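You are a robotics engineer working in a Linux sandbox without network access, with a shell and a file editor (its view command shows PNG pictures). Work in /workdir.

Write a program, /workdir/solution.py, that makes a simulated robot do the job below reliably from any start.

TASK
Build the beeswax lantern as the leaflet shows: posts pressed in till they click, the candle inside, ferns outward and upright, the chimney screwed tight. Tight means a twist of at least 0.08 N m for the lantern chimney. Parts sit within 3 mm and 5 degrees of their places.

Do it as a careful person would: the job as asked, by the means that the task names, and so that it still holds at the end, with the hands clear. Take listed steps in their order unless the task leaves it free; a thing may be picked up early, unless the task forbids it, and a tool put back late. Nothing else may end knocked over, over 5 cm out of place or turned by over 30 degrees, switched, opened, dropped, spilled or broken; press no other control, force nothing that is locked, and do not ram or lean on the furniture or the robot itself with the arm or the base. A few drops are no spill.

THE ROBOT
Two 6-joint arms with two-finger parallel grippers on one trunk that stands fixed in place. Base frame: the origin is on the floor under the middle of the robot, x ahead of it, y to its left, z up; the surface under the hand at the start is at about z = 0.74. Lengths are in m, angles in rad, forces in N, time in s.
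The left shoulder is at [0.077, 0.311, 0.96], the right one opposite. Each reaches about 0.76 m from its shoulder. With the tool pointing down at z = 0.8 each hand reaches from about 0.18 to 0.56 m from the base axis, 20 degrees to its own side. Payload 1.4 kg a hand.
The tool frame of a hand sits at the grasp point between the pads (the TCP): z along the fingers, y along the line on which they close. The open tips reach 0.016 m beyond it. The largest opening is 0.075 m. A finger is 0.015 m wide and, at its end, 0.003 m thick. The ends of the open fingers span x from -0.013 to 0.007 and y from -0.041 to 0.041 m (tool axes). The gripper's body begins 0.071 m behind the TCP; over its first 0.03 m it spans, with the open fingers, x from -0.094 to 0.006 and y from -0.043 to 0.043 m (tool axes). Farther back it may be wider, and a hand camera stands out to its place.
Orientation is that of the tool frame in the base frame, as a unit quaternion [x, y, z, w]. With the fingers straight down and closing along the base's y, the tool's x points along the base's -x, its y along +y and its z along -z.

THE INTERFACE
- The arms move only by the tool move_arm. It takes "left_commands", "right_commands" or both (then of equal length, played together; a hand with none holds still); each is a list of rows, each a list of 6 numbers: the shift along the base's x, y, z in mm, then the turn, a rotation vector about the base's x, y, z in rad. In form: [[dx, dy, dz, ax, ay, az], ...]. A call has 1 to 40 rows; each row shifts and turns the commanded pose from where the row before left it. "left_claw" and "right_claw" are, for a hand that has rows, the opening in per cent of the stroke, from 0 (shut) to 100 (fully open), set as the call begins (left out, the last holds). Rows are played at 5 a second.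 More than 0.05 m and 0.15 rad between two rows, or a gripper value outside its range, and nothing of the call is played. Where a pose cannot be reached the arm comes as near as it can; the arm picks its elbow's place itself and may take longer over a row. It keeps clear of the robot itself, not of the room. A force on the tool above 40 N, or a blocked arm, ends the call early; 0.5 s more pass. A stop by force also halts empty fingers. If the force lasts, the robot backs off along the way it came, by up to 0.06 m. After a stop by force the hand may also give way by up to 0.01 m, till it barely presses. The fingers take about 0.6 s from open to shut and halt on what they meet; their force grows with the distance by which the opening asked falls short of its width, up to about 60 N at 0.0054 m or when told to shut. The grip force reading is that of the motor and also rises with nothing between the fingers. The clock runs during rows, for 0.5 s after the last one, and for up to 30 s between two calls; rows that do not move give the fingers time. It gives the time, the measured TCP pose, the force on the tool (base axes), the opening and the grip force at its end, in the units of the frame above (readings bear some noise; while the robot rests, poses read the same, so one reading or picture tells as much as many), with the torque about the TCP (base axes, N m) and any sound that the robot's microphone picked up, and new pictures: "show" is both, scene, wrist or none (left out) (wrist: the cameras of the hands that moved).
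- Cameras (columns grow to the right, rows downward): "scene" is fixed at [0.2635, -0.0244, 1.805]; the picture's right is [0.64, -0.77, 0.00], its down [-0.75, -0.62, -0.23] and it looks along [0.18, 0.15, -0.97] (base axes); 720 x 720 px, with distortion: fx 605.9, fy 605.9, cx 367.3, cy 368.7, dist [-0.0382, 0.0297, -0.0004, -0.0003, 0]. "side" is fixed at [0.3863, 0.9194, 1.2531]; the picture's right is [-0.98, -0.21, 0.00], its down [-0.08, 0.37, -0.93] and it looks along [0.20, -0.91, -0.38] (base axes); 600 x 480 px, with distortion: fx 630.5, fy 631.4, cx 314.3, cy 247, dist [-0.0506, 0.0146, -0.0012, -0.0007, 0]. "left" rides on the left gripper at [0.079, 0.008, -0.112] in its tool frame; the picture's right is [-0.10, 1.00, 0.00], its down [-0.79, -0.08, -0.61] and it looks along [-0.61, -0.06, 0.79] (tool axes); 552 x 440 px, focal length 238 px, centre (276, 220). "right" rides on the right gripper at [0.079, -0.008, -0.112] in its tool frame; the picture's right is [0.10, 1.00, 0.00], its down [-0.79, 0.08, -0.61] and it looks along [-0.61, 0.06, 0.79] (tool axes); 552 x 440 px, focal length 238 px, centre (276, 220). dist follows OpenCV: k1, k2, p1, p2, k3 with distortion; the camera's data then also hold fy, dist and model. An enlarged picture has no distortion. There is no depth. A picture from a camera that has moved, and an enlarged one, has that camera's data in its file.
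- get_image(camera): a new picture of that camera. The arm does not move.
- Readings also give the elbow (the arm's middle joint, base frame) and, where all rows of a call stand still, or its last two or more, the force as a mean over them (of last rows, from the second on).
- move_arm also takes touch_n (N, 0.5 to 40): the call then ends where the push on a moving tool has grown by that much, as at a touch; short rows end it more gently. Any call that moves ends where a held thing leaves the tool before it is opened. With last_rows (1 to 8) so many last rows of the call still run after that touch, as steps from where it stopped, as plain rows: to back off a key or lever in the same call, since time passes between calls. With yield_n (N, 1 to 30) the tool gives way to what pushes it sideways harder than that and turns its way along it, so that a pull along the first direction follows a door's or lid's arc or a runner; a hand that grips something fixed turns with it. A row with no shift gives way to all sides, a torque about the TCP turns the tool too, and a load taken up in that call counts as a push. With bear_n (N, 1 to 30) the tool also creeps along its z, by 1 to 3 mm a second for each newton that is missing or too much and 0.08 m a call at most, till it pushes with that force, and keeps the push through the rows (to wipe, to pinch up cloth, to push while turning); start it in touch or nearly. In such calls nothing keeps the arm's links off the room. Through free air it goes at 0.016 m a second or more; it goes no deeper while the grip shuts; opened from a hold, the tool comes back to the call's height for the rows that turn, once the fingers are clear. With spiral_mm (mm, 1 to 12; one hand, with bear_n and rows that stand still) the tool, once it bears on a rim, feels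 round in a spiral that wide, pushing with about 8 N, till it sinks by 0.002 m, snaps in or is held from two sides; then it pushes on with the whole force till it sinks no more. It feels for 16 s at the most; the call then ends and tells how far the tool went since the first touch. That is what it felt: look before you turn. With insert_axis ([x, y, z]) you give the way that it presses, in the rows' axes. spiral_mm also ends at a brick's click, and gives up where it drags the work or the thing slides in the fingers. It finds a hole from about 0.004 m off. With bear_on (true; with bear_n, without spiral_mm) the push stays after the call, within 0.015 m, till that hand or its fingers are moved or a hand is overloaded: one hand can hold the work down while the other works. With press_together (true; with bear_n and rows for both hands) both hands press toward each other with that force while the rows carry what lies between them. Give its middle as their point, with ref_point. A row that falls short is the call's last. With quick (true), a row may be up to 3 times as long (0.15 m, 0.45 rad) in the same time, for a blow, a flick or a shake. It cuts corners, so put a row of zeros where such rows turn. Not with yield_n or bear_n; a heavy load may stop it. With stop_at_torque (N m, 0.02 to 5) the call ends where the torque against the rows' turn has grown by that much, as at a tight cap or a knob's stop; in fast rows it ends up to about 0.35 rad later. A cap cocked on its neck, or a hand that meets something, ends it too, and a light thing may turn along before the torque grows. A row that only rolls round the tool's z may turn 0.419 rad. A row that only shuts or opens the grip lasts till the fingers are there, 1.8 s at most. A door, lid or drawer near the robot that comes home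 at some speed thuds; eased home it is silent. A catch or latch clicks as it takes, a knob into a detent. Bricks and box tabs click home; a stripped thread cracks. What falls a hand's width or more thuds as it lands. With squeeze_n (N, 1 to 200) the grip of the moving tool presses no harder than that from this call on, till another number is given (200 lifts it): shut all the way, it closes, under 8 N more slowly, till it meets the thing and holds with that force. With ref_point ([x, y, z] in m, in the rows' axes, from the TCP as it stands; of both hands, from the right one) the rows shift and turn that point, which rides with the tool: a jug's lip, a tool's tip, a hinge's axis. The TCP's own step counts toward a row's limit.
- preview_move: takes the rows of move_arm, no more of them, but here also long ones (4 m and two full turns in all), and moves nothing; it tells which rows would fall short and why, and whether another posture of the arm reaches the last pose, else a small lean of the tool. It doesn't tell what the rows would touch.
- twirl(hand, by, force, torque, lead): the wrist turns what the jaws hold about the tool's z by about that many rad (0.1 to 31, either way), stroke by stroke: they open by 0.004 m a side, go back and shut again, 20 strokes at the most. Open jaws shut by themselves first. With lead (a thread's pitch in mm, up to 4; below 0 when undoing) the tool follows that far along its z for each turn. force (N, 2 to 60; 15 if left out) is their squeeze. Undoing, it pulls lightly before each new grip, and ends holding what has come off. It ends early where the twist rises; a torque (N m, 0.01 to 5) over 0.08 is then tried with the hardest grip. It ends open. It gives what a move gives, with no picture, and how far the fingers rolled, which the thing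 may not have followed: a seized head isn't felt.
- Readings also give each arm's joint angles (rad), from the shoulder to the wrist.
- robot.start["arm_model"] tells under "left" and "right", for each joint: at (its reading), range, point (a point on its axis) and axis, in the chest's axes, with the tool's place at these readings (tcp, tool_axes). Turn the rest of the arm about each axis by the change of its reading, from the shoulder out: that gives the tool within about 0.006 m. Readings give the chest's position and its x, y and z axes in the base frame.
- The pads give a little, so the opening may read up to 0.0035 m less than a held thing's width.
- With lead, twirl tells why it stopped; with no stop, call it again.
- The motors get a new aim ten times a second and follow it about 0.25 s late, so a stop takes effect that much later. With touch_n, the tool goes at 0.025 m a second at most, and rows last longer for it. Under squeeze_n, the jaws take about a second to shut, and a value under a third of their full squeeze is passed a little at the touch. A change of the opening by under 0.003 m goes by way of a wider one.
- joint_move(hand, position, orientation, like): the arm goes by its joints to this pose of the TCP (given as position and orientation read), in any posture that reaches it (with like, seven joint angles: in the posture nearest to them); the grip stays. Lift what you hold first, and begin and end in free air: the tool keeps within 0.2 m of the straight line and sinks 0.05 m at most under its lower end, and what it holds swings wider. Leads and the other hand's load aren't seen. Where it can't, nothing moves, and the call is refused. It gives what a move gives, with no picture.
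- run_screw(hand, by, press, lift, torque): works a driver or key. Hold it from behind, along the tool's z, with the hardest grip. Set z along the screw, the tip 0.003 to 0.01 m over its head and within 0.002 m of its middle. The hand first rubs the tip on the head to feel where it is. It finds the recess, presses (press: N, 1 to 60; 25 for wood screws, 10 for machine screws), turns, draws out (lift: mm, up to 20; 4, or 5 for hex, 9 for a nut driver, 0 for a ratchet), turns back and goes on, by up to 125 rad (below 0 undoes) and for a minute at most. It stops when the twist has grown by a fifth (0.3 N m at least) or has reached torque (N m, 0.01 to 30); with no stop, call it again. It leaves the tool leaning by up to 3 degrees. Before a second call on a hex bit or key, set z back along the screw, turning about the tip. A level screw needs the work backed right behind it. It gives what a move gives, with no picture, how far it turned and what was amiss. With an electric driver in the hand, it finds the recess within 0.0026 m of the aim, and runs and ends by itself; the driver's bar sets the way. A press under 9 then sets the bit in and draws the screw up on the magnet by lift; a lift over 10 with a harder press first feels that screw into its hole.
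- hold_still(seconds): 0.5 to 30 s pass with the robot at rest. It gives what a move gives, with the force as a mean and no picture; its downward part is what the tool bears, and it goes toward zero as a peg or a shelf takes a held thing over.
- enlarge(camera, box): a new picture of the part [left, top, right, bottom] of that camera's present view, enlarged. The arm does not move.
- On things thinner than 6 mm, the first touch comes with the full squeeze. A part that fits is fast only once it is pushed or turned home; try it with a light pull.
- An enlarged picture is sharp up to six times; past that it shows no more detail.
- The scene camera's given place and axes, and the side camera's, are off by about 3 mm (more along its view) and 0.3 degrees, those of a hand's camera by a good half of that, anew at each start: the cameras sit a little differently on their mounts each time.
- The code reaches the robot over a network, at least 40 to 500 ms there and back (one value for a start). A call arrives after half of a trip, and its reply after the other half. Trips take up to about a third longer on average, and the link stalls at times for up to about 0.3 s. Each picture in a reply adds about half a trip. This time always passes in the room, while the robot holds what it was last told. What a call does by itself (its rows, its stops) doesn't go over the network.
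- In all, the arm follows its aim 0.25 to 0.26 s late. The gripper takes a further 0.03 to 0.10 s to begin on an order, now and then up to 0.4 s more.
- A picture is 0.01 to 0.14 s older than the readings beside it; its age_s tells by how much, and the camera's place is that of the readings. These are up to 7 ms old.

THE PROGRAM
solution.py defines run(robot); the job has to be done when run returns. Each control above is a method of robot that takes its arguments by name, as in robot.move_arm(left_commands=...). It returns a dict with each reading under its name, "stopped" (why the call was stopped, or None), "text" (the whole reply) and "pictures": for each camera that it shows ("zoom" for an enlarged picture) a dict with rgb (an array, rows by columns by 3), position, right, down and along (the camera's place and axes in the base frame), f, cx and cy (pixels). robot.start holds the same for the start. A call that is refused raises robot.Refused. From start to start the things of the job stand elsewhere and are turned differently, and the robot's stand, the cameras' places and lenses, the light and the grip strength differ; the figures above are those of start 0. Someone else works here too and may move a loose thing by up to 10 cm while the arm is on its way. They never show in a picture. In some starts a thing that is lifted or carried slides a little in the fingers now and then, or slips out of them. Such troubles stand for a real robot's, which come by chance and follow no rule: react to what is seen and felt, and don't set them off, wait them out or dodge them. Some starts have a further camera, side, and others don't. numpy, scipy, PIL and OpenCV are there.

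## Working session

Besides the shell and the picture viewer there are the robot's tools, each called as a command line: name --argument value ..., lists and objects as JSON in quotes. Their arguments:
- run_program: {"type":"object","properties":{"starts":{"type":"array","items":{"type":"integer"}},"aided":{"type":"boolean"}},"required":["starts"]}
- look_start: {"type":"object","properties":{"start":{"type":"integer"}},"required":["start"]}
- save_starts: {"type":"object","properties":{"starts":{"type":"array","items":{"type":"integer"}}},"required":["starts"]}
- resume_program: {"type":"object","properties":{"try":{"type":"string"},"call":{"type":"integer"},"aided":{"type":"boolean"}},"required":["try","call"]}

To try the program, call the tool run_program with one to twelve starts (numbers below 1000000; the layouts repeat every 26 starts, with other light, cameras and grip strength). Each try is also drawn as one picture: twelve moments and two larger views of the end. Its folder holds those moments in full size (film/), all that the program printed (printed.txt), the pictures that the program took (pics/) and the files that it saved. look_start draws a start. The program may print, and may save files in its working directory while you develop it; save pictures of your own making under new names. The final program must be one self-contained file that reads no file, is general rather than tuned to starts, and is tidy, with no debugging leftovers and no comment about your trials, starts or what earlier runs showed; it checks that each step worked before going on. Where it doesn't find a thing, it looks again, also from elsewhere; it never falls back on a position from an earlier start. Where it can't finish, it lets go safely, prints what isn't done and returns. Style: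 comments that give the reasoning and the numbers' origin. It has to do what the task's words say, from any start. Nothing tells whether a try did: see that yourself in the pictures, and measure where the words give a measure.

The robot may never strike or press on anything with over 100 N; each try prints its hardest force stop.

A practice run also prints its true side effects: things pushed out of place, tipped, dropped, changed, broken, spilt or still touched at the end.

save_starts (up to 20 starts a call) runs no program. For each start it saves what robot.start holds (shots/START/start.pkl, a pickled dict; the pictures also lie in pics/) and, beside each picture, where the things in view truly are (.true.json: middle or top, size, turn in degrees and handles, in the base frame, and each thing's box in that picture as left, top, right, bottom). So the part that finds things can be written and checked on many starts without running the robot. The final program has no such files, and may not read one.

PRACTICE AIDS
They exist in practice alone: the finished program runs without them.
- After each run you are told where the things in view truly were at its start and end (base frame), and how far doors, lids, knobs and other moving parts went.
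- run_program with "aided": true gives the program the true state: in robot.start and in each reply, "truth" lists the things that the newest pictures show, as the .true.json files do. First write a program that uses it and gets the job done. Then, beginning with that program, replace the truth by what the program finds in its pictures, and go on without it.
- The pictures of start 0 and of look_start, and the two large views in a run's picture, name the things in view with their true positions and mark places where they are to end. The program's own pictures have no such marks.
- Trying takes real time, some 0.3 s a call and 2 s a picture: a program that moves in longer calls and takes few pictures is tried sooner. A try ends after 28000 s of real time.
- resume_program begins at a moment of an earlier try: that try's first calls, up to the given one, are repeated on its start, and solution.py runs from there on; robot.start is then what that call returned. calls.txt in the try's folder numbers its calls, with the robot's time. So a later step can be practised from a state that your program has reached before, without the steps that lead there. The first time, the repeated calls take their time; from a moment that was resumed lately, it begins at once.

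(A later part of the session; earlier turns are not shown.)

```bash
cd /workdir && cat src/40_hand.py
```

```text
# ---------------------------------------------------------------------------
# A hand: where it truly is, and how to move it finely
# ---------------------------------------------------------------------------
class Trouble(Exception):
    """A step did not work."""


class Calibration:
    """A Kalman filter on what sets the true hand apart from its readings.

    The state holds six joint offsets, the shift and tilt of the arm's foot,
    four joints' give under their load, a shift at the tool, and a small rest
    that holds only near the present posture.
    """
    SPREAD = np.array([0.003, 0.008, 0.008, 0.035, 0.03, 0.03] + [0.01, 0.01, 0.007] + [0.011] * 3
                      + [0.0006, 0.0006, 0.003, 0.003] + [0.0015] * 3 + [0.0008] * 3 + [0.003] * 3)
    GIVE = np.array([0.0007, 0.0003, 0.003, 0.002])     # rad per N m at joints 2 to 5
    PLAY = np.array([0.0023, 0, 0, 0, 0.0008, 0.0005])  # joints whose weight does not take up their play

    def __init__(self, name):
        self.name = name
        self.state = np.zeros(len(self.SPREAD))
        self.state[12:16] = self.GIVE
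        self.doubt = np.diag(self.SPREAD ** 2)
        self.slack = np.zeros(6)

    def terms(self, q):
        T, points, axes = chain(self.name, q)
        back = T[:3, :3].T
        J = block_diag(back, back) @ jacobian(self.name, q)
        masses = [(1.2, (points[1] + points[2]) / 2, 2), (1.2, (points[2] + points[3]) / 2, 3),
                  (0.85, points[4], 5), (0.7, apply(T, (-0.04, 0, -0.11)), 6)]
        load = [sum(np.cross(at - points[j], (0, 0, -9.81 * kg)) @ axes[j] for kg, at, joints in masses if joints > j)
                for j in range(1, 5)]
        lever = np.cross(np.eye(3), T[:3, 3] - (0.42, 0.1 * SIDE[self.name], 0.85)).T
        foot = np.block([[back, back @ lever], [np.zeros((3, 3)), back]])
        return np.hstack([J, foot, J[:, 1:5] * load, np.eye(6)[:, :3], np.eye(6)]), J

    def slack_after(self, turn):
        return np.clip(self.slack - turn, -self.PLAY, self.PLAY)

    def moved(self, turn):
        """The joints turned: the play is taken up, and the local rest fades."""
        self.slack = self.slack_after(turn)
        stays = math.exp(-norm(turn) / 0.5)
        self.state[-6:] *= stays
        self.doubt[-6:] *= stays
        self.doubt[:, -6:] *= stays
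        self.doubt[-6:, -6:] += np.diag(self.SPREAD[-6:] ** 2) * (1 - stays ** 2)

    def error(self, q, slack):
        X, J = self.terms(q)
        return X @ self.state + J @ slack

    def spread(self, q):
        X = self.terms(q)[0]
        return X @ self.doubt @ X.T

    def learn(self, q, error, doubt):
        """Takes over an error measured by a fit that began from this filter's own guess."""
        self.doubt[-6:, -6:] += np.diag(self.SPREAD[-6:] ** 2) * 0.2
        X = self.terms(q)[0]
        S = X @ self.doubt @ X.T
        gain = self.doubt @ X.T @ np.linalg.inv(S)
        self.state += gain @ (error - self.error(q, self.slack))
        self.doubt -= gain @ (S - doubt) @ gain.T


class Hand(Body):
    """A hand as a body at its true pose, with its readings and its command."""
    margin = 0.002
    # The joints' stiffness (N m/rad: torque over deflection in the readings), how far
    # friction holds each behind its command, and how much that lag scatters (rad).
    STIFFNESS = np.array([80.0, 80.0, 80.0, 10.0, 10.0, 10.0])
    LAG = np.array([0.003, 0.0105, 0.0055, 0.0035, 0.0047, 0.004])
    JERK = np.array([0.0015, 0.003, 0.0023, 0.002, 0.0017, 0.002])

    def __init__(self, robot, name):
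        super().__init__("hand", np.eye(4), shape=PALM)
        self.robot, self.name = robot, name
        self.calibration = Calibration(name)
        self.q = None
        self.held = self.grip = None        # the part in the fingers, and how it is held
        self.clicked = False
        self.note(robot.start)
        self.regain_command()
        self.misplaced = []
        # The camera's place on the hand, as its data give it.
        turn = {"left": (-0.4958, -0.5467, 1.6017), "right": (-0.5336, -0.4831, 1.4159)}[name]
        self.camera = Frame(pose(rotation(turn), (0.079, 0.0077 * SIDE[name], -0.1123)), self)

    def note(self, reply):
        self.reply = reply
        self.opening = reply[self.name + "_gripper_width"]
        self.shape = gripper_shape(self.opening)
        self.force = np.array(reply[self.name + "_wrist_force"])
        # A post snaps into its socket and pops out of it.
        heard = " ".join(line for line in reply["text"].splitlines() if line.startswith("heard"))
        self.clicked = "snap" in heard or self.clicked and "pop" not in heard
        # The joint angles are the finest reading of the pose; the third of the seven is a dummy.
        self.note_joints(np.delete(reply[self.name + "_joint angles"], 2))

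    def note_joints(self, q):
        if self.q is not None:
            self.calibration.moved(q - self.q)
        self.q, self.read = q, forward(self.name, q)
        self.T = self.read @ nudge(self.calibration.error(q, self.calibration.slack))

    def hold(self, thing, grip):
        thing.attach(self)
        self.held, self.grip, self.clicked = thing, grip, False

    def release(self):
        thing, self.held = self.held, None
        if thing:
            thing.attach(None)
        return thing

    def spread(self):
        return self.calibration.spread(self.q)

    def learn(self, fit):
        self.calibration.learn(self.q, step_of(inverse(self.read) @ self.T), fit.doubt(self))

    def joints_for(self, T):
        """What the joints will read when the hand is truly at T, and the reach to spare."""
        read = T
        for _ in range(2):
            q = solve_joints(self.name, read)[0]
            read = T @ inverse(nudge(self.calibration.error(q, self.calibration.slack_after(q - self.q))))
        return solve_joints(self.name, read)

    def ease(self, T):
        """How far a true pose lies inside the arm's range; see `ease_of`."""
        return ease_of(*self.joints_for(T))

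    def view(self, points=None, least=100):
        """A picture from this hand's camera: all of it, or enlarged round the points."""
        if points is None:
            picture = self.robot.get_image(camera=self.name)["pictures"][self.name]
        else:
            local = apply(inverse(self.camera.world()), points)
            pixels = local[:, :2] / np.maximum(local[:, 2:], 0.02) * 238 + (276, 220)
            picture = zoom(self.robot, self.name, pixels, (552, 440), least)
        # The camera's data carry the readings to a further decimal, apart from a constant shift.
        C = camera_pose(picture)
        self.misplaced.append(C[:3, 3] - (self.read @ self.camera.T)[:3, 3])
        C[:3, 3] -= np.mean(self.misplaced, 0)
        self.note_joints(solve_joints(self.name, C @ inverse(self.camera.T))[0])
        return View(picture, self.camera)

    def play(self, path, claw=None, **options):
        """Plays commanded joint angles, one set a row; False if the call was stopped."""
        rows = [self.command]
        for B in [forward(self.name, within_range(self.name, q)) for q in path]:
            distance, angle = gap(rows[-1], B)
            # A row may span 0.05 m and 0.15 rad at the most.
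            count, A = max(1, math.ceil(max(distance / 0.045, angle / 0.14))), rows[-1]
            rows += [between(A, B, (k + 1) / count) for k in range(count)]
        for first in range(1, len(rows), 40):
            call = {self.name + "_commands": [self.row_to(T) for T in rows[first:first + 40]], **options}
            if claw is not None:
                call[self.name + "_claw"] = float(np.clip(claw / FULL_OPENING * 100, 0, 100))
            try:
                self.note(self.robot.move_arm(**call))
            except self.robot.Refused as refusal:
                self.regain_command()
                raise Trouble("a move was refused: %s" % refusal)
            halted = self.reply["stopped"] or "out of reach" in self.reply["text"]
            if halted:
                self.regain_command()
            if self.held and self.grip.width and self.opening < EMPTY:
                thing = self.release()
                thing.T = settled(thing)
                raise Trouble("the %s slipped out of the fingers" % thing.kind)
            if halted:
                return False
        return True

    def row_to(self, T):
        """The next row. The robot counts in tenths of a mm, so the command is kept as it is rounded."""
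        way = (T[:3, 3] - self.command[:3, 3]).round(4)
        turn = rotation_vector(T[:3, :3] @ self.command[:3, :3].T).round(4)
        self.command = pose(rotation(turn) @ self.command[:3, :3], self.command[:3, 3] + way)
        return [*(way * 1000).tolist(), *turn.tolist()]

    def regain_command(self):
        """Rows add to the last command, which no reading tells; a move to a given pose sets it anew."""
        reply, self.command = self.reply, self.read
        try:
            self.note(self.robot.joint_move(hand=self.name, position=self.read[:3, 3].tolist(),
                                            orientation=Rotation.from_matrix(self.read[:3, :3]).as_quat().tolist(),
                                            like=np.insert(self.q, 2, 0).tolist()))
        except self.robot.Refused:
            pass    # The robot puts the command of a stopped call close to the measured pose.
        self.reply = reply

    def aim(self):
        return solve_joints(self.name, self.command)[0]

    def wait(self, rows=2, **options):
        return self.play([self.aim()] * rows, **options)

    def follow(self, path, **options):
        """Goes through joint angles, with each joint's command ahead by its friction's lag."""
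        path = np.array([self.q] + list(path))
        lead, rows = np.clip(self.aim() - self.q, -self.LAG, self.LAG), []
        for step, q in zip(np.diff(path, axis=0), path[1:]):
            # A joint that hardly moves keeps its lead; one that moves needs all of it.
            lead = np.clip(lead + step * 6, -self.LAG, self.LAG)
            rows.append(q + lead)
        return self.play(rows + rows[-1:], **options)

    def glide(self, T, step=0.006, **options):
        """A straight move to a true pose, by `step` m a row."""
        distance, angle = gap(self.T, T)
        count = max(1, math.ceil(max(distance, angle * 0.2) / step))
        return self.follow([self.joints_for(between(self.T, T, (k + 1) / count))[0] for k in range(count)], **options)

    def steer(self, frame, goal, tolerance, tries=10):
        """Brings a frame that rides with the hand to within `tolerance` (goal's axes) of a pose.

        Each joint that is moved lands a little at random, so only those are moved
        whose gain is worth more than their scatter.
        """
        scale = block_diag(goal[:3, :3].T, goal[:3, :3].T) / np.array(tolerance)[:, None]
        for attempt in range(tries + 1):
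            now = frame.world()
            error = scale @ np.concatenate([goal[:3, 3] - now[:3, 3], rotation_vector(goal[:3, :3] @ now[:3, :3].T)])
            if abs(error).max() < 1 or attempt == tries:
                break
            J = jacobian(self.name, self.q)
            J[:3] += np.cross(J[3:].T, now[:3, 3] - self.read[:3, 3]).T
            J = scale @ J
            scatter = norm(J, axis=0) ** 2 * self.JERK ** 2
            options = []
            for used in itertools.product((0, 1), repeat=6):
                if any(used):
                    A = J * used
                    turn = np.linalg.solve(A.T @ A + np.eye(6) * 400, A.T @ error)
                    options.append((norm(A @ turn - error) ** 2 + 0.5 * scatter @ used, turn))
            turn = min(options, key=lambda option: option[0])[1]
            way, lead = np.sign(turn), self.aim() - self.q
            # A joint that sticks though it has its usual lead keeps what it has.
            lead = np.where(way == 0, lead * 0.5, way * np.maximum(self.LAG, way * lead))
            if not self.play([self.q + turn + lead] * 2):
                return False
        return abs(error).max() < 1

    def yielding(self, q, force, point, torque=0.0):
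        """The command that presses with `force` at a point (base frame) while the joints stay at q."""
        T = forward(self.name, q)
        wrench = np.concatenate([force, np.cross(point - T[:3, 3], force) + torque])
        return q + jacobian(self.name, q).T @ wrench / self.STIFFNESS
```

```bash
cd /workdir && cat src/50_paths.py
```

```text
# ---------------------------------------------------------------------------
# Keeping clear of things
# ---------------------------------------------------------------------------
class Obstacles:
    """The bounds of some bodies, and the table. Those of an arm count as nearer by `berth`."""

    def __init__(self, bodies, table=True, berth=0.0):
        bounds = [(body.world() @ B, half, berth * (body.kind in ("hand", "arm"))) for body in bodies for B, half in body.shape.bounds]
        if table:
            bounds.append((shift(0.5, 0, TABLE - 0.5), (2, 2, 0.5), 0.0))
        poses, self.halves, self.berths = (np.array(column) for column in zip(*bounds))
        self.middles, self.axes = poses[:, :3, 3], poses[:, :3, :3]

    def distances(self, points, far=0.05):
        """Each point's distance from the nearest bound (below 0 inside), up to `far`."""
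        middle = (points.min(0) + points.max(0)) / 2
        off = abs(np.einsum("sji,sj->si", self.axes, middle - self.middles)) - self.halves
        near = norm(np.maximum(off, 0), axis=1) - self.berths < norm(points - middle, axis=1).max() + far
        if not near.any():
            return np.full(len(points), far)
        off = abs((points[None] - self.middles[near, None]) @ self.axes[near]) - self.halves[near, None]
        outside = np.sqrt(np.square(np.maximum(off, 0)).sum(2)) - self.berths[near, None]
        return np.minimum((outside + np.minimum(off.max(2), 0)).min(0), far)

    def clearance(self, T, skin):
        return self.distances(apply(T, skin)).min()


def arm_line(name, q):
    """The arm's middle line: shoulder, elbow, the crook from which the forearm runs straight, and both wrist joints."""
    _, points, axes = chain(name, q)
    crook = points[3] - 0.21 * rotation(axes[2] * FOREARM_BEND) @ unit(points[3] - points[2])
    return np.insert(points[1:5], 2, crook, 0)


def arm_body(hand, q=None):
    """A hand's upper arm, forearm and wrist as a body; the links are about 0.07 m thick."""
    joints = arm_line(hand.name, hand.q if q is None else q)
    shape = Shape()
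    for a, b in zip(joints, joints[1:]):
        along = unit(b - a)
        across = unit(np.cross(along, (0.3, 1, 0.1)))
        T = pose(np.column_stack([along, across, np.cross(along, across)]), a)
        extent = (-0.04, norm(b - a) + 0.04), span(0, 0.04), span(0, 0.04)
        shape.bound(*extent, T)
        shape.solids.append(block(*extent).moved(T))
    return Body("arm", np.eye(4), shape=shape)


def arm_clearance(name, q, obstacles, skin):
    """How far the forearm stays from the obstacles, and the hand's skin (base frame) from its own upper arm."""
    top, elbow, crook, wrist, _ = arm_line(name, q)
    forearm, upper_arm = np.vstack([elbow, np.linspace(crook, wrist, 5)]), np.linspace(top, elbow, 7)
    return min(obstacles.distances(forearm, 0.1).min() - 0.045, norm(skin[::6, None] - upper_arm, axis=2).min() - 0.05)


class Route:
    """Finds joint angles that lead a hand, and what it holds, round the obstacles."""
    WANTED = 0.025          # room for the arm's trailing and for a held thing's sway
    NEEDED = 0.012
    PACE = np.array([1.6, 1.6, 1.6, 1.2, 1.0, 0.8])     # how much each joint's turn moves the hand

    def __init__(self, hand, obstacles, skin):
        self.name, self.obstacles = hand.name, obstacles
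        self.skin = apply(inverse(hand.read) @ hand.T, skin)

    def clearance(self, q):
        skin = apply(forward(self.name, q), self.skin)
        return min(self.obstacles.distances(skin).min(), arm_clearance(self.name, q, self.obstacles, skin))

    def steps(self, corners, pace):
        path = []
        for a, b in zip(corners, corners[1:]):
            count = max(1, math.ceil(abs((b - a) * self.PACE).max() / pace))
            path += [a + (b - a) * (k + 1) / count for k in range(count)]
        return path

    def cost(self, corners, limit):
        """Length plus crowding, and the least clearance."""
        total, least = sum(abs((b - a) * self.PACE).max() for a, b in zip(corners, corners[1:])), 1.0
        for q in self.steps(corners, 0.06):
            if total > limit:
                break
            room = self.clearance(q)
            least = min(least, room)
            total += max(0.0, 1 - room / self.WANTED) ** 2 * 3
        return total, least

    def raised(self, q, height):
        """The posture with the wrist higher, drawn in where the arm is too short for that."""
        T = forward(self.name, q)
        inward = np.append(unit(shoulder(self.name)[:2] - T[:2, 3]), 0)
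        for pull in np.arange(0, 0.3, 0.01):
            higher, spare = solve_joints(self.name, shift(*(UPRIGHT * height + inward * pull)) @ T)
            if spare > 0.005:
                return np.clip(higher, JOINT_LOW + 0.05, JOINT_HIGH - 0.05)
        return q

    def find(self, start, end):
        """The corners of a path, or None. Detours are tried first, then varied at random."""
        needed = min(self.NEEDED, self.clearance(start) - 0.002, self.clearance(end) - 0.002)
        best, cost, least = None, np.inf, -1.0
        for up, down in [(0, 0), (0.05, 0.05), (0.11, 0.11), (0.11, 0), (0, 0.11), (0.17, 0.17)]:
            corners = [start, self.raised(start, up), self.raised(end, down), end]
            outcome = self.cost(corners, cost)
            if outcome[0] < cost:
                best, (cost, least) = corners, outcome
        chance = np.random.default_rng(0)
        for attempt in range(400):
            if least >= needed:
                return best
            corners = list(best)
            k = 1 + attempt % 2
            varied = corners[k] + chance.normal(size=6) / self.PACE * chance.choice((0.08, 0.2, 0.4))
            corners[k] = np.clip(varied, JOINT_LOW + 0.05, JOINT_HIGH - 0.05)
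            corners[k][2] = max(corners[k][2], FOREARM_BEND + 0.2)
            outcome = self.cost(corners, cost)
            if outcome[0] < cost:
                best, (cost, least) = corners, outcome
        return best if least > min(needed, 0.006) else None
```

```bash
cd /workdir && sed -n 1,330p src/70_work.py
```

```text
# ---------------------------------------------------------------------------
# Handling things
# ---------------------------------------------------------------------------
# How well a pose is known, as standard deviations of shifts (m) and turns (rad).
RESTING = (0.001, 0.001, 0.0002, 0.002, 0.002, 0.01)        # a thing on the table, seen before
NUDGED = (0.012, 0.012, 0.0005, 0.004, 0.004, 0.1)          # one that may have been pushed
IN_SLOT = {"post": (0.0007, 0.0007, 0.0003, 0.015, 0.015, 0.015),       # a part in its holder,
           "pane": (0.0015, 0.0005, 0.0003, 0.04, 0.003, 0.008)}        # where it has room to lean
SLOT_DEPTH = {"post": 0.012, "pane": 0.02}
IN_HAND = (0.003, 0.001, 0.005, 0.003, 0.035, 0.003)        # a gripped part (tool axes), which may slide along the pads
GRASP_TOLERANCE = (0.0012, 0.0008, 0.0015, 0.02, 0.02, 0.02)
FOUND = 0.4         # the share of a thing's edges that a picture must show; a true match has 0.6 to 0.95
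AWKWARD = 2.0       # a way to carry a thing that costs more than this is avoided; see `Bench.strain`
RUBBING = 0.053     # the mean radius of a dragged thing's underside
ARM_SPRING = 150    # N a metre, sideways: the wrist's 10 N m a radian at a lever of 0.25 m
DOWN = -UPRIGHT


def up(T, height):
    return shift(z=height) @ T


def corners_of(body):
    signs = np.array(list(itertools.product((-1, 1), repeat=3)))
    return np.vstack([apply(body.world() @ B, half * signs) for B, half in body.shape.bounds])


def turns(count):
    return [pose(rot_z(2 * np.pi * k / count)) for k in range(count)]


def cheapest(options):
    """Of tuples that begin with a cost, the one with the least."""
    return min(options, key=lambda option: option[0], default=(np.inf,))


def between_pads(part, across=IN_HAND[1]):
    """The spread of a held part's pose. The pads lay its y along the tool's; only the thin roof can droop between them."""
    spread = np.array([IN_HAND[0], across, *IN_HAND[2:]])
    if part.kind == "roof":
        spread[3:] = IN_HAND[4]
    else:
        y = part.T[:3, 1] * np.sign(part.T[1, 1])
        part.T = pose(rotation(np.cross(y, (0, 1, 0)))) @ part.T
    back = part.T[:3, :3].T
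    carry = np.block([[back, back @ np.cross(np.eye(3), part.T[:3, 3]).T], [np.zeros((3, 3)), back]])
    return carry @ np.diag(spread ** 2) @ carry.T


def tool_at(point, tilt, heading=0.0, pad=(0, 0, 0)):
    """The tool's pose that brings `pad` (tool axes) to a point; angles in degrees."""
    R = tool_axes(heading * DEG, tilt * DEG)
    return pose(R, point - R @ pad)


class Grip:
    """A way to hold a part: the tool's pose in the part's axes, and what goes with it.

    `dip` is how far the hand comes straight down onto the grip, `rise` how far it
    then lifts, and `cost` how much less this grip is liked than the best one.
    """

    def __init__(self, tool, width, opening, dip, rise, cost=0.0):
        self.tool, self.width, self.opening = tool, width, opening
        self.dip, self.rise, self.cost = dip, rise, cost
        self.release = min(opening, width + 0.009)


class Seat(Frame):
    """Where a part may go; `cost` tells how much less it is liked than the best place."""

    def __init__(self, T, parent, cost=0.0):
        super().__init__(T, parent)
        self.cost = cost


class Bench:
    """The two hands and the things on the table; seeing them, and moving among them."""

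    def __init__(self, robot):
        self.robot = robot
        self.hands = [Hand(robot, name) for name in SIDE]
        self.things = [Body("trunk", np.eye(4))]
        self.front_edge = None
        self.lookout = None

    def other(self, hand):
        return self.hands[hand is self.hands[0]]

    def nearest_hand(self, thing):
        return min(self.hands, key=lambda hand: norm(shoulder(hand.name) - thing.world()[:3, 3]))

    def all(self, kind):
        return [thing for thing in self.things if thing.kind == kind]

    def family(self, body):
        """A body with all that rides on it."""
        return [thing for thing in self.things if body in thing.lineage()]

    def apart_from(self, *frames):
        return [thing for thing in self.things if not set(frames) & set(thing.lineage())]

    def limbs(self):
        return self.hands + [arm_body(hand) for hand in self.hands]

    def screens(self):
        return self.things + self.limbs()

    def skin(self, hand, opening=0.0):
        """Points all over a hand, opened at least so wide, and over what it holds, which may sag (tool axes)."""
        held = [apply(hand.held.T @ shift(z=-sag), hand.held.shape.skin()) for sag in (0, 0.006) if hand.held]
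        return np.vstack([gripper_skin(max(hand.opening, opening))] + held)

    def park(self, hand, swing=40):
        """Off to its side, where the arm hides nothing from the scene camera."""
        s, self.lookout = SIDE[hand.name], None
        T = shift(*shoulder(hand.name)) @ pose(rot_z(s * swing * DEG)) @ pose(tool_axes(0, 10 * DEG), (0.25, 0, 0.06))
        if gap(hand.T, T)[0] > 0.04:
            self.travel(hand, T)

    def travel(self, hand, T, claw=None):
        """Through free air to a true pose."""
        if Obstacles(self.apart_from(hand)).clearance(hand.T, self.skin(hand)) < 0.004:
            self.withdraw(hand)
        other, skin, ends = self.other(hand), self.skin(hand, claw or 0), (hand.q, within_range(hand.name, hand.joints_for(T)[0]))
        # The robot halts an arm well short of the other, so that one gets as wide a berth as the way's ends allow.
        arm = [other, arm_body(other)]
        berth = min(map(Route(hand, Obstacles(arm, table=False), skin).clearance, ends)) - 0.015
        route = Route(hand, Obstacles(self.apart_from(hand) + arm, berth=max(berth, 0)), skin)
        corners = route.find(*ends)
        if corners is None:
            raise Trouble("no free way for the %s hand" % hand.name)
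        # The arm trails its command by a quarter second, so it goes slowly where it is near things.
        path, last, pace = [], hand.q, 0.03
        for q in route.steps(corners, 0.012):
            if abs((q - last) * Route.PACE).max() > pace:
                path.append(q)
                last, pace = q, np.interp(route.clearance(q), (0.015, 0.05), (0.03, 0.1))
        if not hand.follow(path + corners[-1:], claw=claw):
            raise Trouble("the %s hand was stopped on its way" % hand.name)

    def withdraw(self, hand):
        """Straight up, till the hand and what it holds are clear of all else."""
        obstacles, skin, height = Obstacles(self.apart_from(hand)), self.skin(hand), 0.0
        while obstacles.clearance(up(hand.T, height), skin) < 0.025 and hand.ease(up(hand.T, height + 0.01)) > 0 and height < 0.16:
            height += 0.01
        if height:
            hand.glide(up(hand.T, height), step=0.004)

    def strain(self, hand, T, heights, skin, obstacles, spare=0.0):
        """How awkward it is to be at these heights above T, the last of them 0; infinite if it can't be done."""
        ease, room = 1.0, apply(T, PALM_SKIN)[:, 2].min() - TABLE - spare
        for height in heights:
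            q, reach = hand.joints_for(up(T, height))
            ease = min(ease, ease_of(q, reach))
            if ease < 0.025:
                return np.inf
        for height in reversed(heights):
            points = apply(up(T, height), skin)
            room = min(room, min(obstacles.distances(points).min(), arm_clearance(hand.name, q, obstacles, points)) - spare)
            if room < 0.001:
                return np.inf
        return np.interp(ease, (0.025, 0.1, 0.2, 0.3), (2.5, 0.45, 0.1, 0)) + max(0, 1 - room / 0.012) ** 2 + 0.05 * q[5] ** 2

    def vantage(self, eye, T, points, owner, screens, facing=0.0):
        """Takes an empty hand to where its camera sees the points round T; False if there is no such place.

        `facing` is the cosine that the line of sight should have with T's y axis.
        """
        target, options = T[:3, 3], []
        for heading, tilt, distance, aside in itertools.product(range(-105, 106, 15), (20, 35, 50, 65),
                                                                (0.13, 0.19, 0.26), (0, -0.45, 0.45)):
            # Beyond the fingertips, a little toward the camera's side, the view is free.
            spot = (0.015, aside * (distance + 0.11), distance)
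            place = tool_at(target, tilt, bearing(eye.name, target) / DEG + heading, spot)
            lens = (place @ eye.camera.T)[:3, 3]
            slant = max(0, facing - abs(unit(lens - target) @ T[:3, 1]))
            options.append((4 * distance + 0.4 * abs(aside) + 6 * slant ** 2, place, lens))
        obstacles, skin = Obstacles(screens, berth=0.01), gripper_skin(FULL_OPENING)
        options.sort(key=lambda option: option[0])
        for _ in range(4):
            best = (np.inf,)
            for cost, place, lens in options:
                if cost < best[0]:
                    cost += self.strain(eye, place, (0,), skin, obstacles, spare=0.025)
                if cost < best[0]:
                    best = cheapest([best, (cost + 3 * (1 - unhidden(lens, points, screens, owner).mean()), place)])
            if len(best) == 1:
                break
            try:
                self.travel(eye, best[1], claw=FULL_OPENING)
                return True
            except Trouble:
                options = [option for option in options if gap(option[1], best[1])[0] > 0.08]
        self.park(eye)
        return False

    def overviews(self):
        """Views of the table, each from elsewhere or with the arms elsewhere."""
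        cameras = [name for name in ("scene", "side") if name in self.robot.start["pictures"]]
        for swing in (40, -15):
            for hand in self.hands:
                self.park(hand, swing)
            for name in cameras:
                picture = self.robot.get_image(camera=name)["pictures"][name]
                yield View(picture, Frame(camera_pose(picture)))
        for hand, swing in itertools.product(self.hands, (-30, 20)):
            if not hand.held:
                turn = pose(rot_z(SIDE[hand.name] * swing * DEG), shoulder(hand.name))
                self.travel(hand, turn @ pose(tool_axes(0, 5 * DEG), (0.25, 0, 0.1)), claw=FULL_OPENING)
                yield hand.view()
                self.park(hand)

    def survey(self):
        """Checks that each loose thing is in its place, and seeks those that are not."""
        sought = [thing for thing in self.things if thing.parent is None and thing.kind in CUES]
        for view in self.overviews():
            chart = Chart(view)
            if self.front_edge is None:
                self.front_edge = chart.front_edge()
            if not self.all("leaflet"):
                self.things += [Body("leaflet", T) for T in [chart.leaflet()] if T is not None]
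            for search in (False, True):
                for thing in list(sought):
                    family, others, before = self.family(thing), self.apart_from(*sought) + self.limbs(), thing.T
                    if search:
                        score = chart.find(thing, family, others)
                    else:
                        score = chart.match(thing, family, self.screens(), before, surveyed(thing), 12)[0] - 0.15
                    # The grain of the table top matches the rest's few thin bars more easily.
                    score -= 0.2 * (thing.kind == "roof rest")
                    distance, angle = gap(before, thing.T)
                    # What a hand's camera has measured from close by is finer than this view.
                    if score < FOUND or distance < 0.008 and angle < 0.1:
                        thing.T = before
                    if score >= FOUND:
                        thing.doubt = surveyed(thing)
                        sought.remove(thing)
            # The roof may hide its rest altogether, and an empty holder is of no more use.
            sought_parts = [thing for thing in sought if thing.kind in GRIPS or len(self.family(thing)) > 1]
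            if not sought_parts:
                return
        raise Trouble("the %s is nowhere to be seen" % sought_parts[0].kind)

    def look(self, hand, thing):
        """Measures how the hand stands to a thing, and corrects both."""
        root = thing.lineage()[-1]
        views = [hand.view(), hand.view(corners_of(thing))]
        loose = {part: IN_SLOT[part.kind] for part in self.family(root) if part is not root and root.kind in PITCH}
        best = (np.inf,)
        for doubt, frame in ((root.doubt, hand), (root.doubt, root), (NUDGED, root)):
            fit = Fit(views, self.family(root), self.screens(), {hand: hand.spread(), root: doubt, **loose}).locate(frame)
            for part in loose:
                if fit.support([part])[0] < 0.6 and fit.support([part])[1] > 20:
                    fit.locate(part)
            share = min(fit.support([thing])[0], fit.support()[0])
            if -share < best[0] - 0.08:
                best = (-share, fit, [frame.T for frame in fit.frames])
            fit.undo()
            if share > 0.7:
                break
        _, fit, poses = best
        if -best[0] < FOUND:
            raise Trouble("the %s is not where it was" % thing.kind)
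        for frame, T in zip(fit.frames, poses):
            frame.T = T
        hand.learn(fit)
        root.doubt = fit.doubt(root) + np.diag(np.square(RESTING))

    def face(self, hand, thing, facing=0.0):
        """Takes an empty hand to where it sees a thing; False if there is no such place."""
        other, points = self.other(hand), apply(thing.world(), thing.shape.points[::3])
        T = pose(thing.world()[:3, :3], corners_of(thing).mean(0))
        return self.vantage(hand, T, points, thing, self.things + [other, arm_body(other)], facing)

    def inspect(self, hand, thing, facing=0.0):
        if not self.face(hand, thing, facing):
            raise Trouble("there is no place from which to see the %s" % thing.kind)
        self.look(hand, thing)


class Handling(Bench):
    """Taking, carrying, dragging and inserting."""

    def choose(self, thing, grips, seats, height):
        """The easiest way to carry a thing to a seat, which it enters from `height` above.

        Returns its cost, the hand, the grip, the turn of the thing's axes (one
        that its symmetry allows) to which the grip refers, and the seat.
        """
        obstacles = Obstacles(self.apart_from(thing), table=False)
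        symmetry, best = turns(SYMMETRY[thing.kind]), (np.inf,)
        held = thing.parent in self.hands
        for hand, grip in [(thing.parent, thing.parent.grip)] if held else itertools.product(self.hands, grips):
            if grip.cost >= best[0]:
                continue
            skin, heights = gripper_skin(grip.opening), (max(grip.dip, grip.rise), 0)
            pick = (0.0, np.eye(4)) if held else cheapest(
                (self.strain(hand, thing.world() @ turn @ grip.tool, heights, skin, obstacles), turn) for turn in symmetry)
            if pick[0] + grip.cost < best[0]:
                skin = gripper_skin(grip.release)
                place = cheapest((self.strain(hand, seat.world() @ grip.tool, (height, 0), skin, obstacles) + seat.cost, seat)
                                 for seat in seats)
                best = cheapest([best, (pick[0] + place[0] + grip.cost, hand, grip, pick[1], place[-1])])
        return best

    def reach_for(self, hand, thing, grip):
        """Brings the open fingers round a thing, looking from afar and from close by."""
        def grasp(height, aside=0.0):
            return up(thing.world() @ grip.tool @ shift(y=aside), height)

        self.park(self.other(hand))
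        self.travel(hand, grasp(grip.dip + 0.01) @ shift(z=-0.03), claw=grip.opening)
        self.look(hand, thing)
        hand.glide(grasp(grip.dip))
        self.look(hand, thing)
        # The camera's mount is 1.5 mm in doubt; a fingertip that has to enter a slot may land beside it.
        for aside in np.array([0, 0, 0.8, -0.8, 0, 1.6, -1.6, 2.4, -2.4]) / 1000:
            hand.steer(hand, grasp(grip.dip, aside), GRASP_TOLERANCE, tries=6)
            hand.glide(grasp(0, aside), step=0.004)
            if hand.T[2, 3] < grasp(0.006)[2, 3]:
                hand.steer(hand, grasp(0, aside), GRASP_TOLERANCE, tries=4)
                return
            hand.glide(grasp(grip.dip, aside))
        raise Trouble("the fingers do not get round the %s" % thing.kind)

    def pinch(self, hand, thing, grip, squeeze=200):
        hand.wait(6, claw=0.0, squeeze_n=squeeze)
        # The pads give by up to 3.5 mm.
        if not max(EMPTY, grip.width - 0.0045) < hand.opening < grip.width + 0.004:
```

```bash
cd /workdir && sed -n 330,600p src/70_work.py
```

```text
        if not max(EMPTY, grip.width - 0.0045) < hand.opening < grip.width + 0.004:
            self.let_go(hand, grip)
            raise Trouble("the fingers missed the %s" % thing.kind)

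    def take(self, hand, thing, grip):
        self.reach_for(hand, thing, grip)
        self.pinch(hand, thing, grip)
        if thing.parent and thing.parent.kind in PITCH:
            thing.slot = Seat(thing.T, thing.parent)
        hand.hold(thing, grip)
        # The fingers bring it to their middle.
        thing.T = shift(y=-(thing.T @ grip.tool)[1, 3]) @ thing.T
        lifted = up(hand.T, grip.rise)
        hand.glide(lifted, step=0.004)
        # The soft arm falls short under the load, and makes that up by aiming higher.
        short = lifted[2, 3] - hand.T[2, 3]
        if short > 0.004:
            hand.glide(up(lifted, short), step=0.004)

    def let_go(self, hand, grip, rise=True):
        """Takes the strain off, opens and rises."""
        hand.play([hand.q] * 2)
        hand.release()
        hand.wait(3, claw=grip.release)
        if rise:
            hand.glide(up(hand.T, grip.dip + 0.004), step=0.005)

    def free_spots(self, thing, keep_clear=()):
        """Places on the table where a thing may wait, within easy reach of a hand."""
        obstacles = Obstacles(self.apart_from(thing, *self.all("trunk")) + list(keep_clear), table=False)
        radius, here = abs(thing.shape.points[:, :2]).max(), thing.world()[:3, 3]
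        grid = np.array(list(itertools.product(np.arange(max(self.front_edge + radius + 0.03, 0.26), 0.65, 0.02),
                                               np.arange(-0.44, 0.45, 0.02), [TABLE + 0.01])))
        room = obstacles.distances(grid, 0.2) - radius * 1.2
        spots = []
        for name in SIDE:
            costs = (((norm(grid - shoulder(name), axis=1) - 0.5) / 0.1) ** 2 + norm(grid - here, axis=1)
                     + np.maximum(0, 1 - room / 0.06) ** 2 * 2 + np.where(room < 0.02, np.inf, 0))
            for _ in range(8):
                k = costs.argmin()
                spots += [Seat(standing(*grid[k, :2], bearing(name, grid[k]) + turn), None, costs[k]) for turn in (0, -0.5, 0.5)]
                costs[norm(grid - grid[k], axis=1) < 0.05] = np.inf
        return spots

    def set_aside(self, thing, grips, keep_clear=()):
        """Carries a thing to a free spot from which it is easy to take."""
        cost, *plan = self.choose(thing, grips, self.free_spots(thing, keep_clear), 0.03)
        if cost == np.inf:
            raise Trouble("the %s is out of reach" % thing.kind)
        hand, grip, turn, spot = plan
        if not hand.held:
            thing.T = thing.T @ turn
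            self.take(hand, thing, grip)
        self.travel(hand, up(spot.T, 0.03) @ inverse(thing.T))
        # The soft arm takes up the 6 mm by which it aims too low.
        self.lower(hand, spot, 0.004, 0.004)
        self.lower(hand, spot, -0.006)
        self.let_go(hand, grip)
        thing.T, thing.doubt = standing(*thing.T[:2, 3], yaw_of(thing.T)), surveyed(thing)

    def put_down(self, hand):
        """Returns what a hand holds to the slot that it came from, or sets it aside."""
        part = hand.held
        if part.slot is None:
            return self.set_aside(part, [hand.grip])
        self.insert(hand, part.slot, SLOT_DEPTH[part.kind], (0.0008, 0.0006, 0.0015, 0.02, 0.02, 0.015), 0.028)
        self.let_go(hand, hand.grip)
        part.T, part.parent = part.slot.T, part.slot.parent

    def fetch(self, thing, grips, seats, height):
        """Takes a thing so that it can go to one of the seats; one that is too far for that is first brought nearer."""
        cost, *plan = self.choose(thing, grips, seats, height)
        if cost > AWKWARD and thing.kind in CUES:
            self.set_aside(thing, grips)
            cost, *plan = self.choose(thing, grips, seats, height)
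        if cost == np.inf:
            raise Trouble("the %s can't be brought to its place" % thing.kind)
        hand, grip, turn, seat = plan
        if not hand.held:
            thing.T = thing.T @ turn
            self.take(hand, thing, grip)
        return hand, seat

    def hold_for(self, thing, grips, goal):
        """The easiest hold by which an empty hand can slide a thing to a pose: its cost, the hand and the grip."""
        obstacles = Obstacles([other for other in self.things if other is not thing], table=False)
        best = (np.inf,)
        for hand, grip in itertools.product(self.hands, grips):
            cost, skin = np.inf if hand.held else grip.cost, gripper_skin(grip.width)
            for part in (0, 1, 0.5):
                if cost < best[0]:
                    cost += self.strain(hand, between(thing.T, goal, part) @ grip.tool, (grip.dip, 0), skin, obstacles)
            best = cheapest([best, (cost, hand, grip)])
        return best

    def best_goal(self, thing, grips, goals, effort):
        """Of poses, each with a cost, the best to slide a thing to; `effort` tells how hard it is to go on from there."""
        obstacles, skin, start, best = Obstacles(self.apart_from(thing), table=False), thing.shape.skin(0.02), thing.T, (np.inf,)
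        obstacles.halves[:, 2] += 0.05      # only the outlines count
        options = []
        for cost, T in goals:
            room = min(obstacles.clearance(between(start, T, part), skin) for part in (0.2, 0.4, 0.6, 0.8, 1))
            if room > -0.01:
                options.append((cost + (max(0, 0.022 - room) / 0.006) ** 2, T))
        for cost, T in sorted(options, key=lambda option: option[0]):
            if cost < best[0]:
                cost += self.hold_for(thing, grips, T)[0] / 3
            if cost < best[0]:
                thing.T = T
                best = cheapest([best, (cost + effort(), T)])
                thing.T = start
        if len(best) == 1:
            raise Trouble("the %s is out of reach" % thing.kind)
        return best[1]

    def drag(self, thing, grips, goal, force, down):
        """Slides a thing over the table toward a pose, against about `force` N of friction.

        The fingertips press it `down` and pinch it; a grip of no width is a hook.
        Where no one hold serves all the way, it goes a part of it.
        """
        for goal in [between(thing.T, goal, part) for part in (1, 0.6, 0.3)]:
            cost, *plan = self.hold_for(thing, grips, goal)
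            if cost < np.inf:
                break
        else:
            raise Trouble("the %s can't be drawn nearer" % thing.kind)
        hand, grip = plan
        self.reach_for(hand, thing, grip)
        hand.play([hand.yielding(hand.q, DOWN * down, hand.T[:3, 3])] * 2)
        if grip.width:
            self.pinch(hand, thing, grip)
        start, level, loaded, most = thing.T, hand.T[2, 3], False, force + 2.5
        hand.hold(thing, grip)

        def left_to(T):
            """The shift and the turn to a pose; the turn as an arc at the friction's mean radius."""
            now = thing.world()
            return np.append(T[:2, 3] - now[:2, 3], RUBBING * wrap(yaw_of(T) - yaw_of(now)))

        # It goes in legs of 0.05 m. What one falls short by tells how much more force the next needs.
        for _ in range(math.ceil(norm(left_to(goal)) / 0.05) + 3):
            now, way = thing.world(), left_to(goal)
            # Fingers that work their way up and off the thing need a new hold.
            if norm(way[:2]) < 0.008 and abs(way[2]) < RUBBING * 5 * DEG or hand.T[2, 3] > level + 0.003:
                break
            way *= min(1, 0.05 / norm(way))
            count, path = max(3, math.ceil(max(norm(way[:2]) / 0.005, abs(way[2]) / 0.002))), []
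            for k in range(0 if loaded else -3, count + 1):
                gone, push = way * max(k, 0) / count, unit(way) * force * min(1, (k + 4) / 4)
                T = pose(rot_z(yaw_of(now) - yaw_of(start) + gone[2] / RUBBING) @ start[:3, :3], (*now[:2, 3] + gone[:2], start[2, 3]))
                path.append(hand.yielding(hand.joints_for(T @ inverse(thing.T))[0], (push[0], push[1], -down), T[:3, 3],
                                          UPRIGHT * RUBBING * push[2]))
            # An arm that trails its command by over 0.11 m counts as blocked, and is let slack.
            loaded = hand.play(path + path[-1:])
            if "out of reach" in hand.reply["text"]:
                break
            force = np.clip(force + left_to(T) @ unit(way) * ARM_SPRING, 0.5, most) if loaded else force * 0.95
        self.let_go(hand, grip)
        thing.T = pose(rot_z(yaw_of(thing.T) - yaw_of(start)) @ start[:3, :3], (*thing.T[:2, 3], start[2, 3]))
        thing.doubt = NUDGED
        self.withdraw(hand)
        self.look(hand, thing)

    def sight(self, hand, seat, mouth):
        """Measures the held part in the hand, and the hand over the seat."""
        part, root = hand.held, seat.lineage()[-1]
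        half = abs(part.shape.points[:, :2]).max(0) + 0.008
        region = apply(seat.world(), [(*(half * corner), mouth + z) for corner in CORNERS for z in (-0.012, 0.025)])
        eyes = [eye for eye in (self.lookout, hand) if eye]
        views = {eye: [eye.view(), eye.view(region, 140)] for eye in eyes}
        everything, spread = sum(views.values(), []), between_pads(part)
        joint = Fit(everything, self.family(root) + [part], self.screens(),
                    {part: spread, root: root.doubt, **{eye: eye.spread() for eye in eyes}})
        for eye in eyes:
            fit = Fit(views[eye], self.family(root), self.screens(), {eye: eye.spread(), root: root.doubt}).locate(eye)
            if fit.support()[0] < FOUND:
                joint.undo()
                raise Trouble("the %s is not where it was" % root.kind)
        for tries, wider in ((30, 1), (90, 9)):
            fit = Fit(views[hand], [part], self.screens(), {part: spread * wider}).locate(part, tries)
            if self.lookout:
                # The hand's own camera has fixed it across the pads; the lookout sees it along them.
                fit = Fit(everything, [part], self.screens(), {part: between_pads(part, 0.0002) * wider}).locate(part, tries)
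            if fit.support()[0] > FOUND + 0.1:
                break
        if fit.support()[0] < FOUND:
            joint.undo()
            raise Trouble("the %s has moved in the fingers" % part.kind)
        joint.refine((0.001, 0.0007))
        for eye in eyes:
            eye.learn(joint)
        root.doubt = RESTING

    def insert(self, hand, seat, mouth, tolerance, clear):
        """Brings the held part over its seat, whose mouth is `mouth` up, and pecks till it sinks in.

        The joints land up to a millimetre off at random, so the first pecks all aim
        at the measured place; later ones feel round it.
        """
        part, entrance = hand.held, up(seat.world(), mouth)
        self.travel(hand, up(entrance, clear) @ inverse(part.T))
        lowered = Body("hand", seat.world() @ inverse(part.T), shape=hand.shape)
        screens = self.apart_from(part) + [hand, arm_body(hand), lowered, arm_body(hand, hand.joints_for(lowered.T)[0])]
        eye, foot = self.other(hand), part.shape.points[part.shape.points[:, 2] < 0.02][::2]
        self.lookout = eye if self.vantage(eye, entrance, apply(up(entrance, 0.005), foot), None, screens, 0.75) else None
        self.sight(hand, seat, mouth)
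        self.lower(hand, seat, mouth + 0.012, 0.006)
        around = [(0, 0)] * 4 + [(2, 0), (-2, 0), (0, 1.5), (0, -1.5), (0, 0), (0, 0), (3.5, 0), (-3.5, 0), (0, 2.5), (0, -2.5)]
        rim = 0.0
        for attempt, offset in enumerate(around):
            def aim(z):
                return up(seat.world(), mouth + z) @ shift(*np.multiply(offset, tolerance[:2]))

            if attempt % 2 == 0 or abs(rim) > 0.0018:
                hand.steer(part, aim(0.005 + max(rim, 0)), np.multiply(tolerance, 2), tries=4)
                self.sight(hand, seat, mouth)
            hand.steer(part, aim(0.002), tolerance, tries=6)
            hand.steer(part, aim(-0.005), tolerance, tries=1)
            rim = self.above(hand, seat) - mouth
            if hand.clicked or rim < -min(0.0025, mouth / 2) and self.sink(hand, seat):
                return
        raise Trouble("the %s does not go in" % part.kind)

    def sink(self, hand, seat):
        """Lowers a part that has entered in growing steps, as long as it follows; else lifts it back."""
        entered, step = self.above(hand, seat), 0.006
        while self.above(hand, seat) > 0.004:
            aim = max(0.001, self.above(hand, seat) - step)
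            self.lower(hand, seat, aim, 0.003)
            if not hand.clicked and (self.above(hand, seat) > aim + 0.003 or lean_of(hand.held.world()) > 0.05):
                self.lower(hand, seat, entered + 0.008, 0.004)
                return False
            step = min(0.022, step * 1.6)
        return True

    def above(self, hand, seat):
        """How high the held part is above its seat."""
        return (inverse(seat.world()) @ hand.held.world())[2, 3]

    def lower(self, hand, seat, height, step=0.002):
        hand.glide(up(seat.world(), height) @ inverse(hand.held.T), step=step)

    def press(self, hand, seat, newtons):
        """Presses the held part down on its seat, or pulls at it if `newtons` is below 0."""
        q = hand.joints_for(up(seat.world(), self.above(hand, seat)) @ inverse(hand.held.T))[0]
        hand.play([hand.yielding(q, DOWN * newtons, hand.T[:3, 3])] * 3)

    def gauge(self, eyes, part, seat):
        """How high a part stands above its seat, as these hands' cameras see it; infinite if it isn't there."""
        root = seat.lineage()[-1]
        views = [view for eye in eyes for view in (eye.view(), eye.view(corners_of(part)))]
        free = {root: RESTING, part: (0.0005, 0.0005, 0.003, 0.01, 0.01, 0.01), **{eye: eye.spread() for eye in eyes}}
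        fit = Fit(views, self.family(root), self.screens(), free).locate(part)
        # The level edges have to be there too: an empty groove's upright ones look like a pane's.
        if min(fit.support([part])[0], fit.support([part], level=True)[0] + 0.1) < FOUND:
            fit.undo()
            return np.inf
        return (inverse(seat.T) @ part.T)[2, 3]
```

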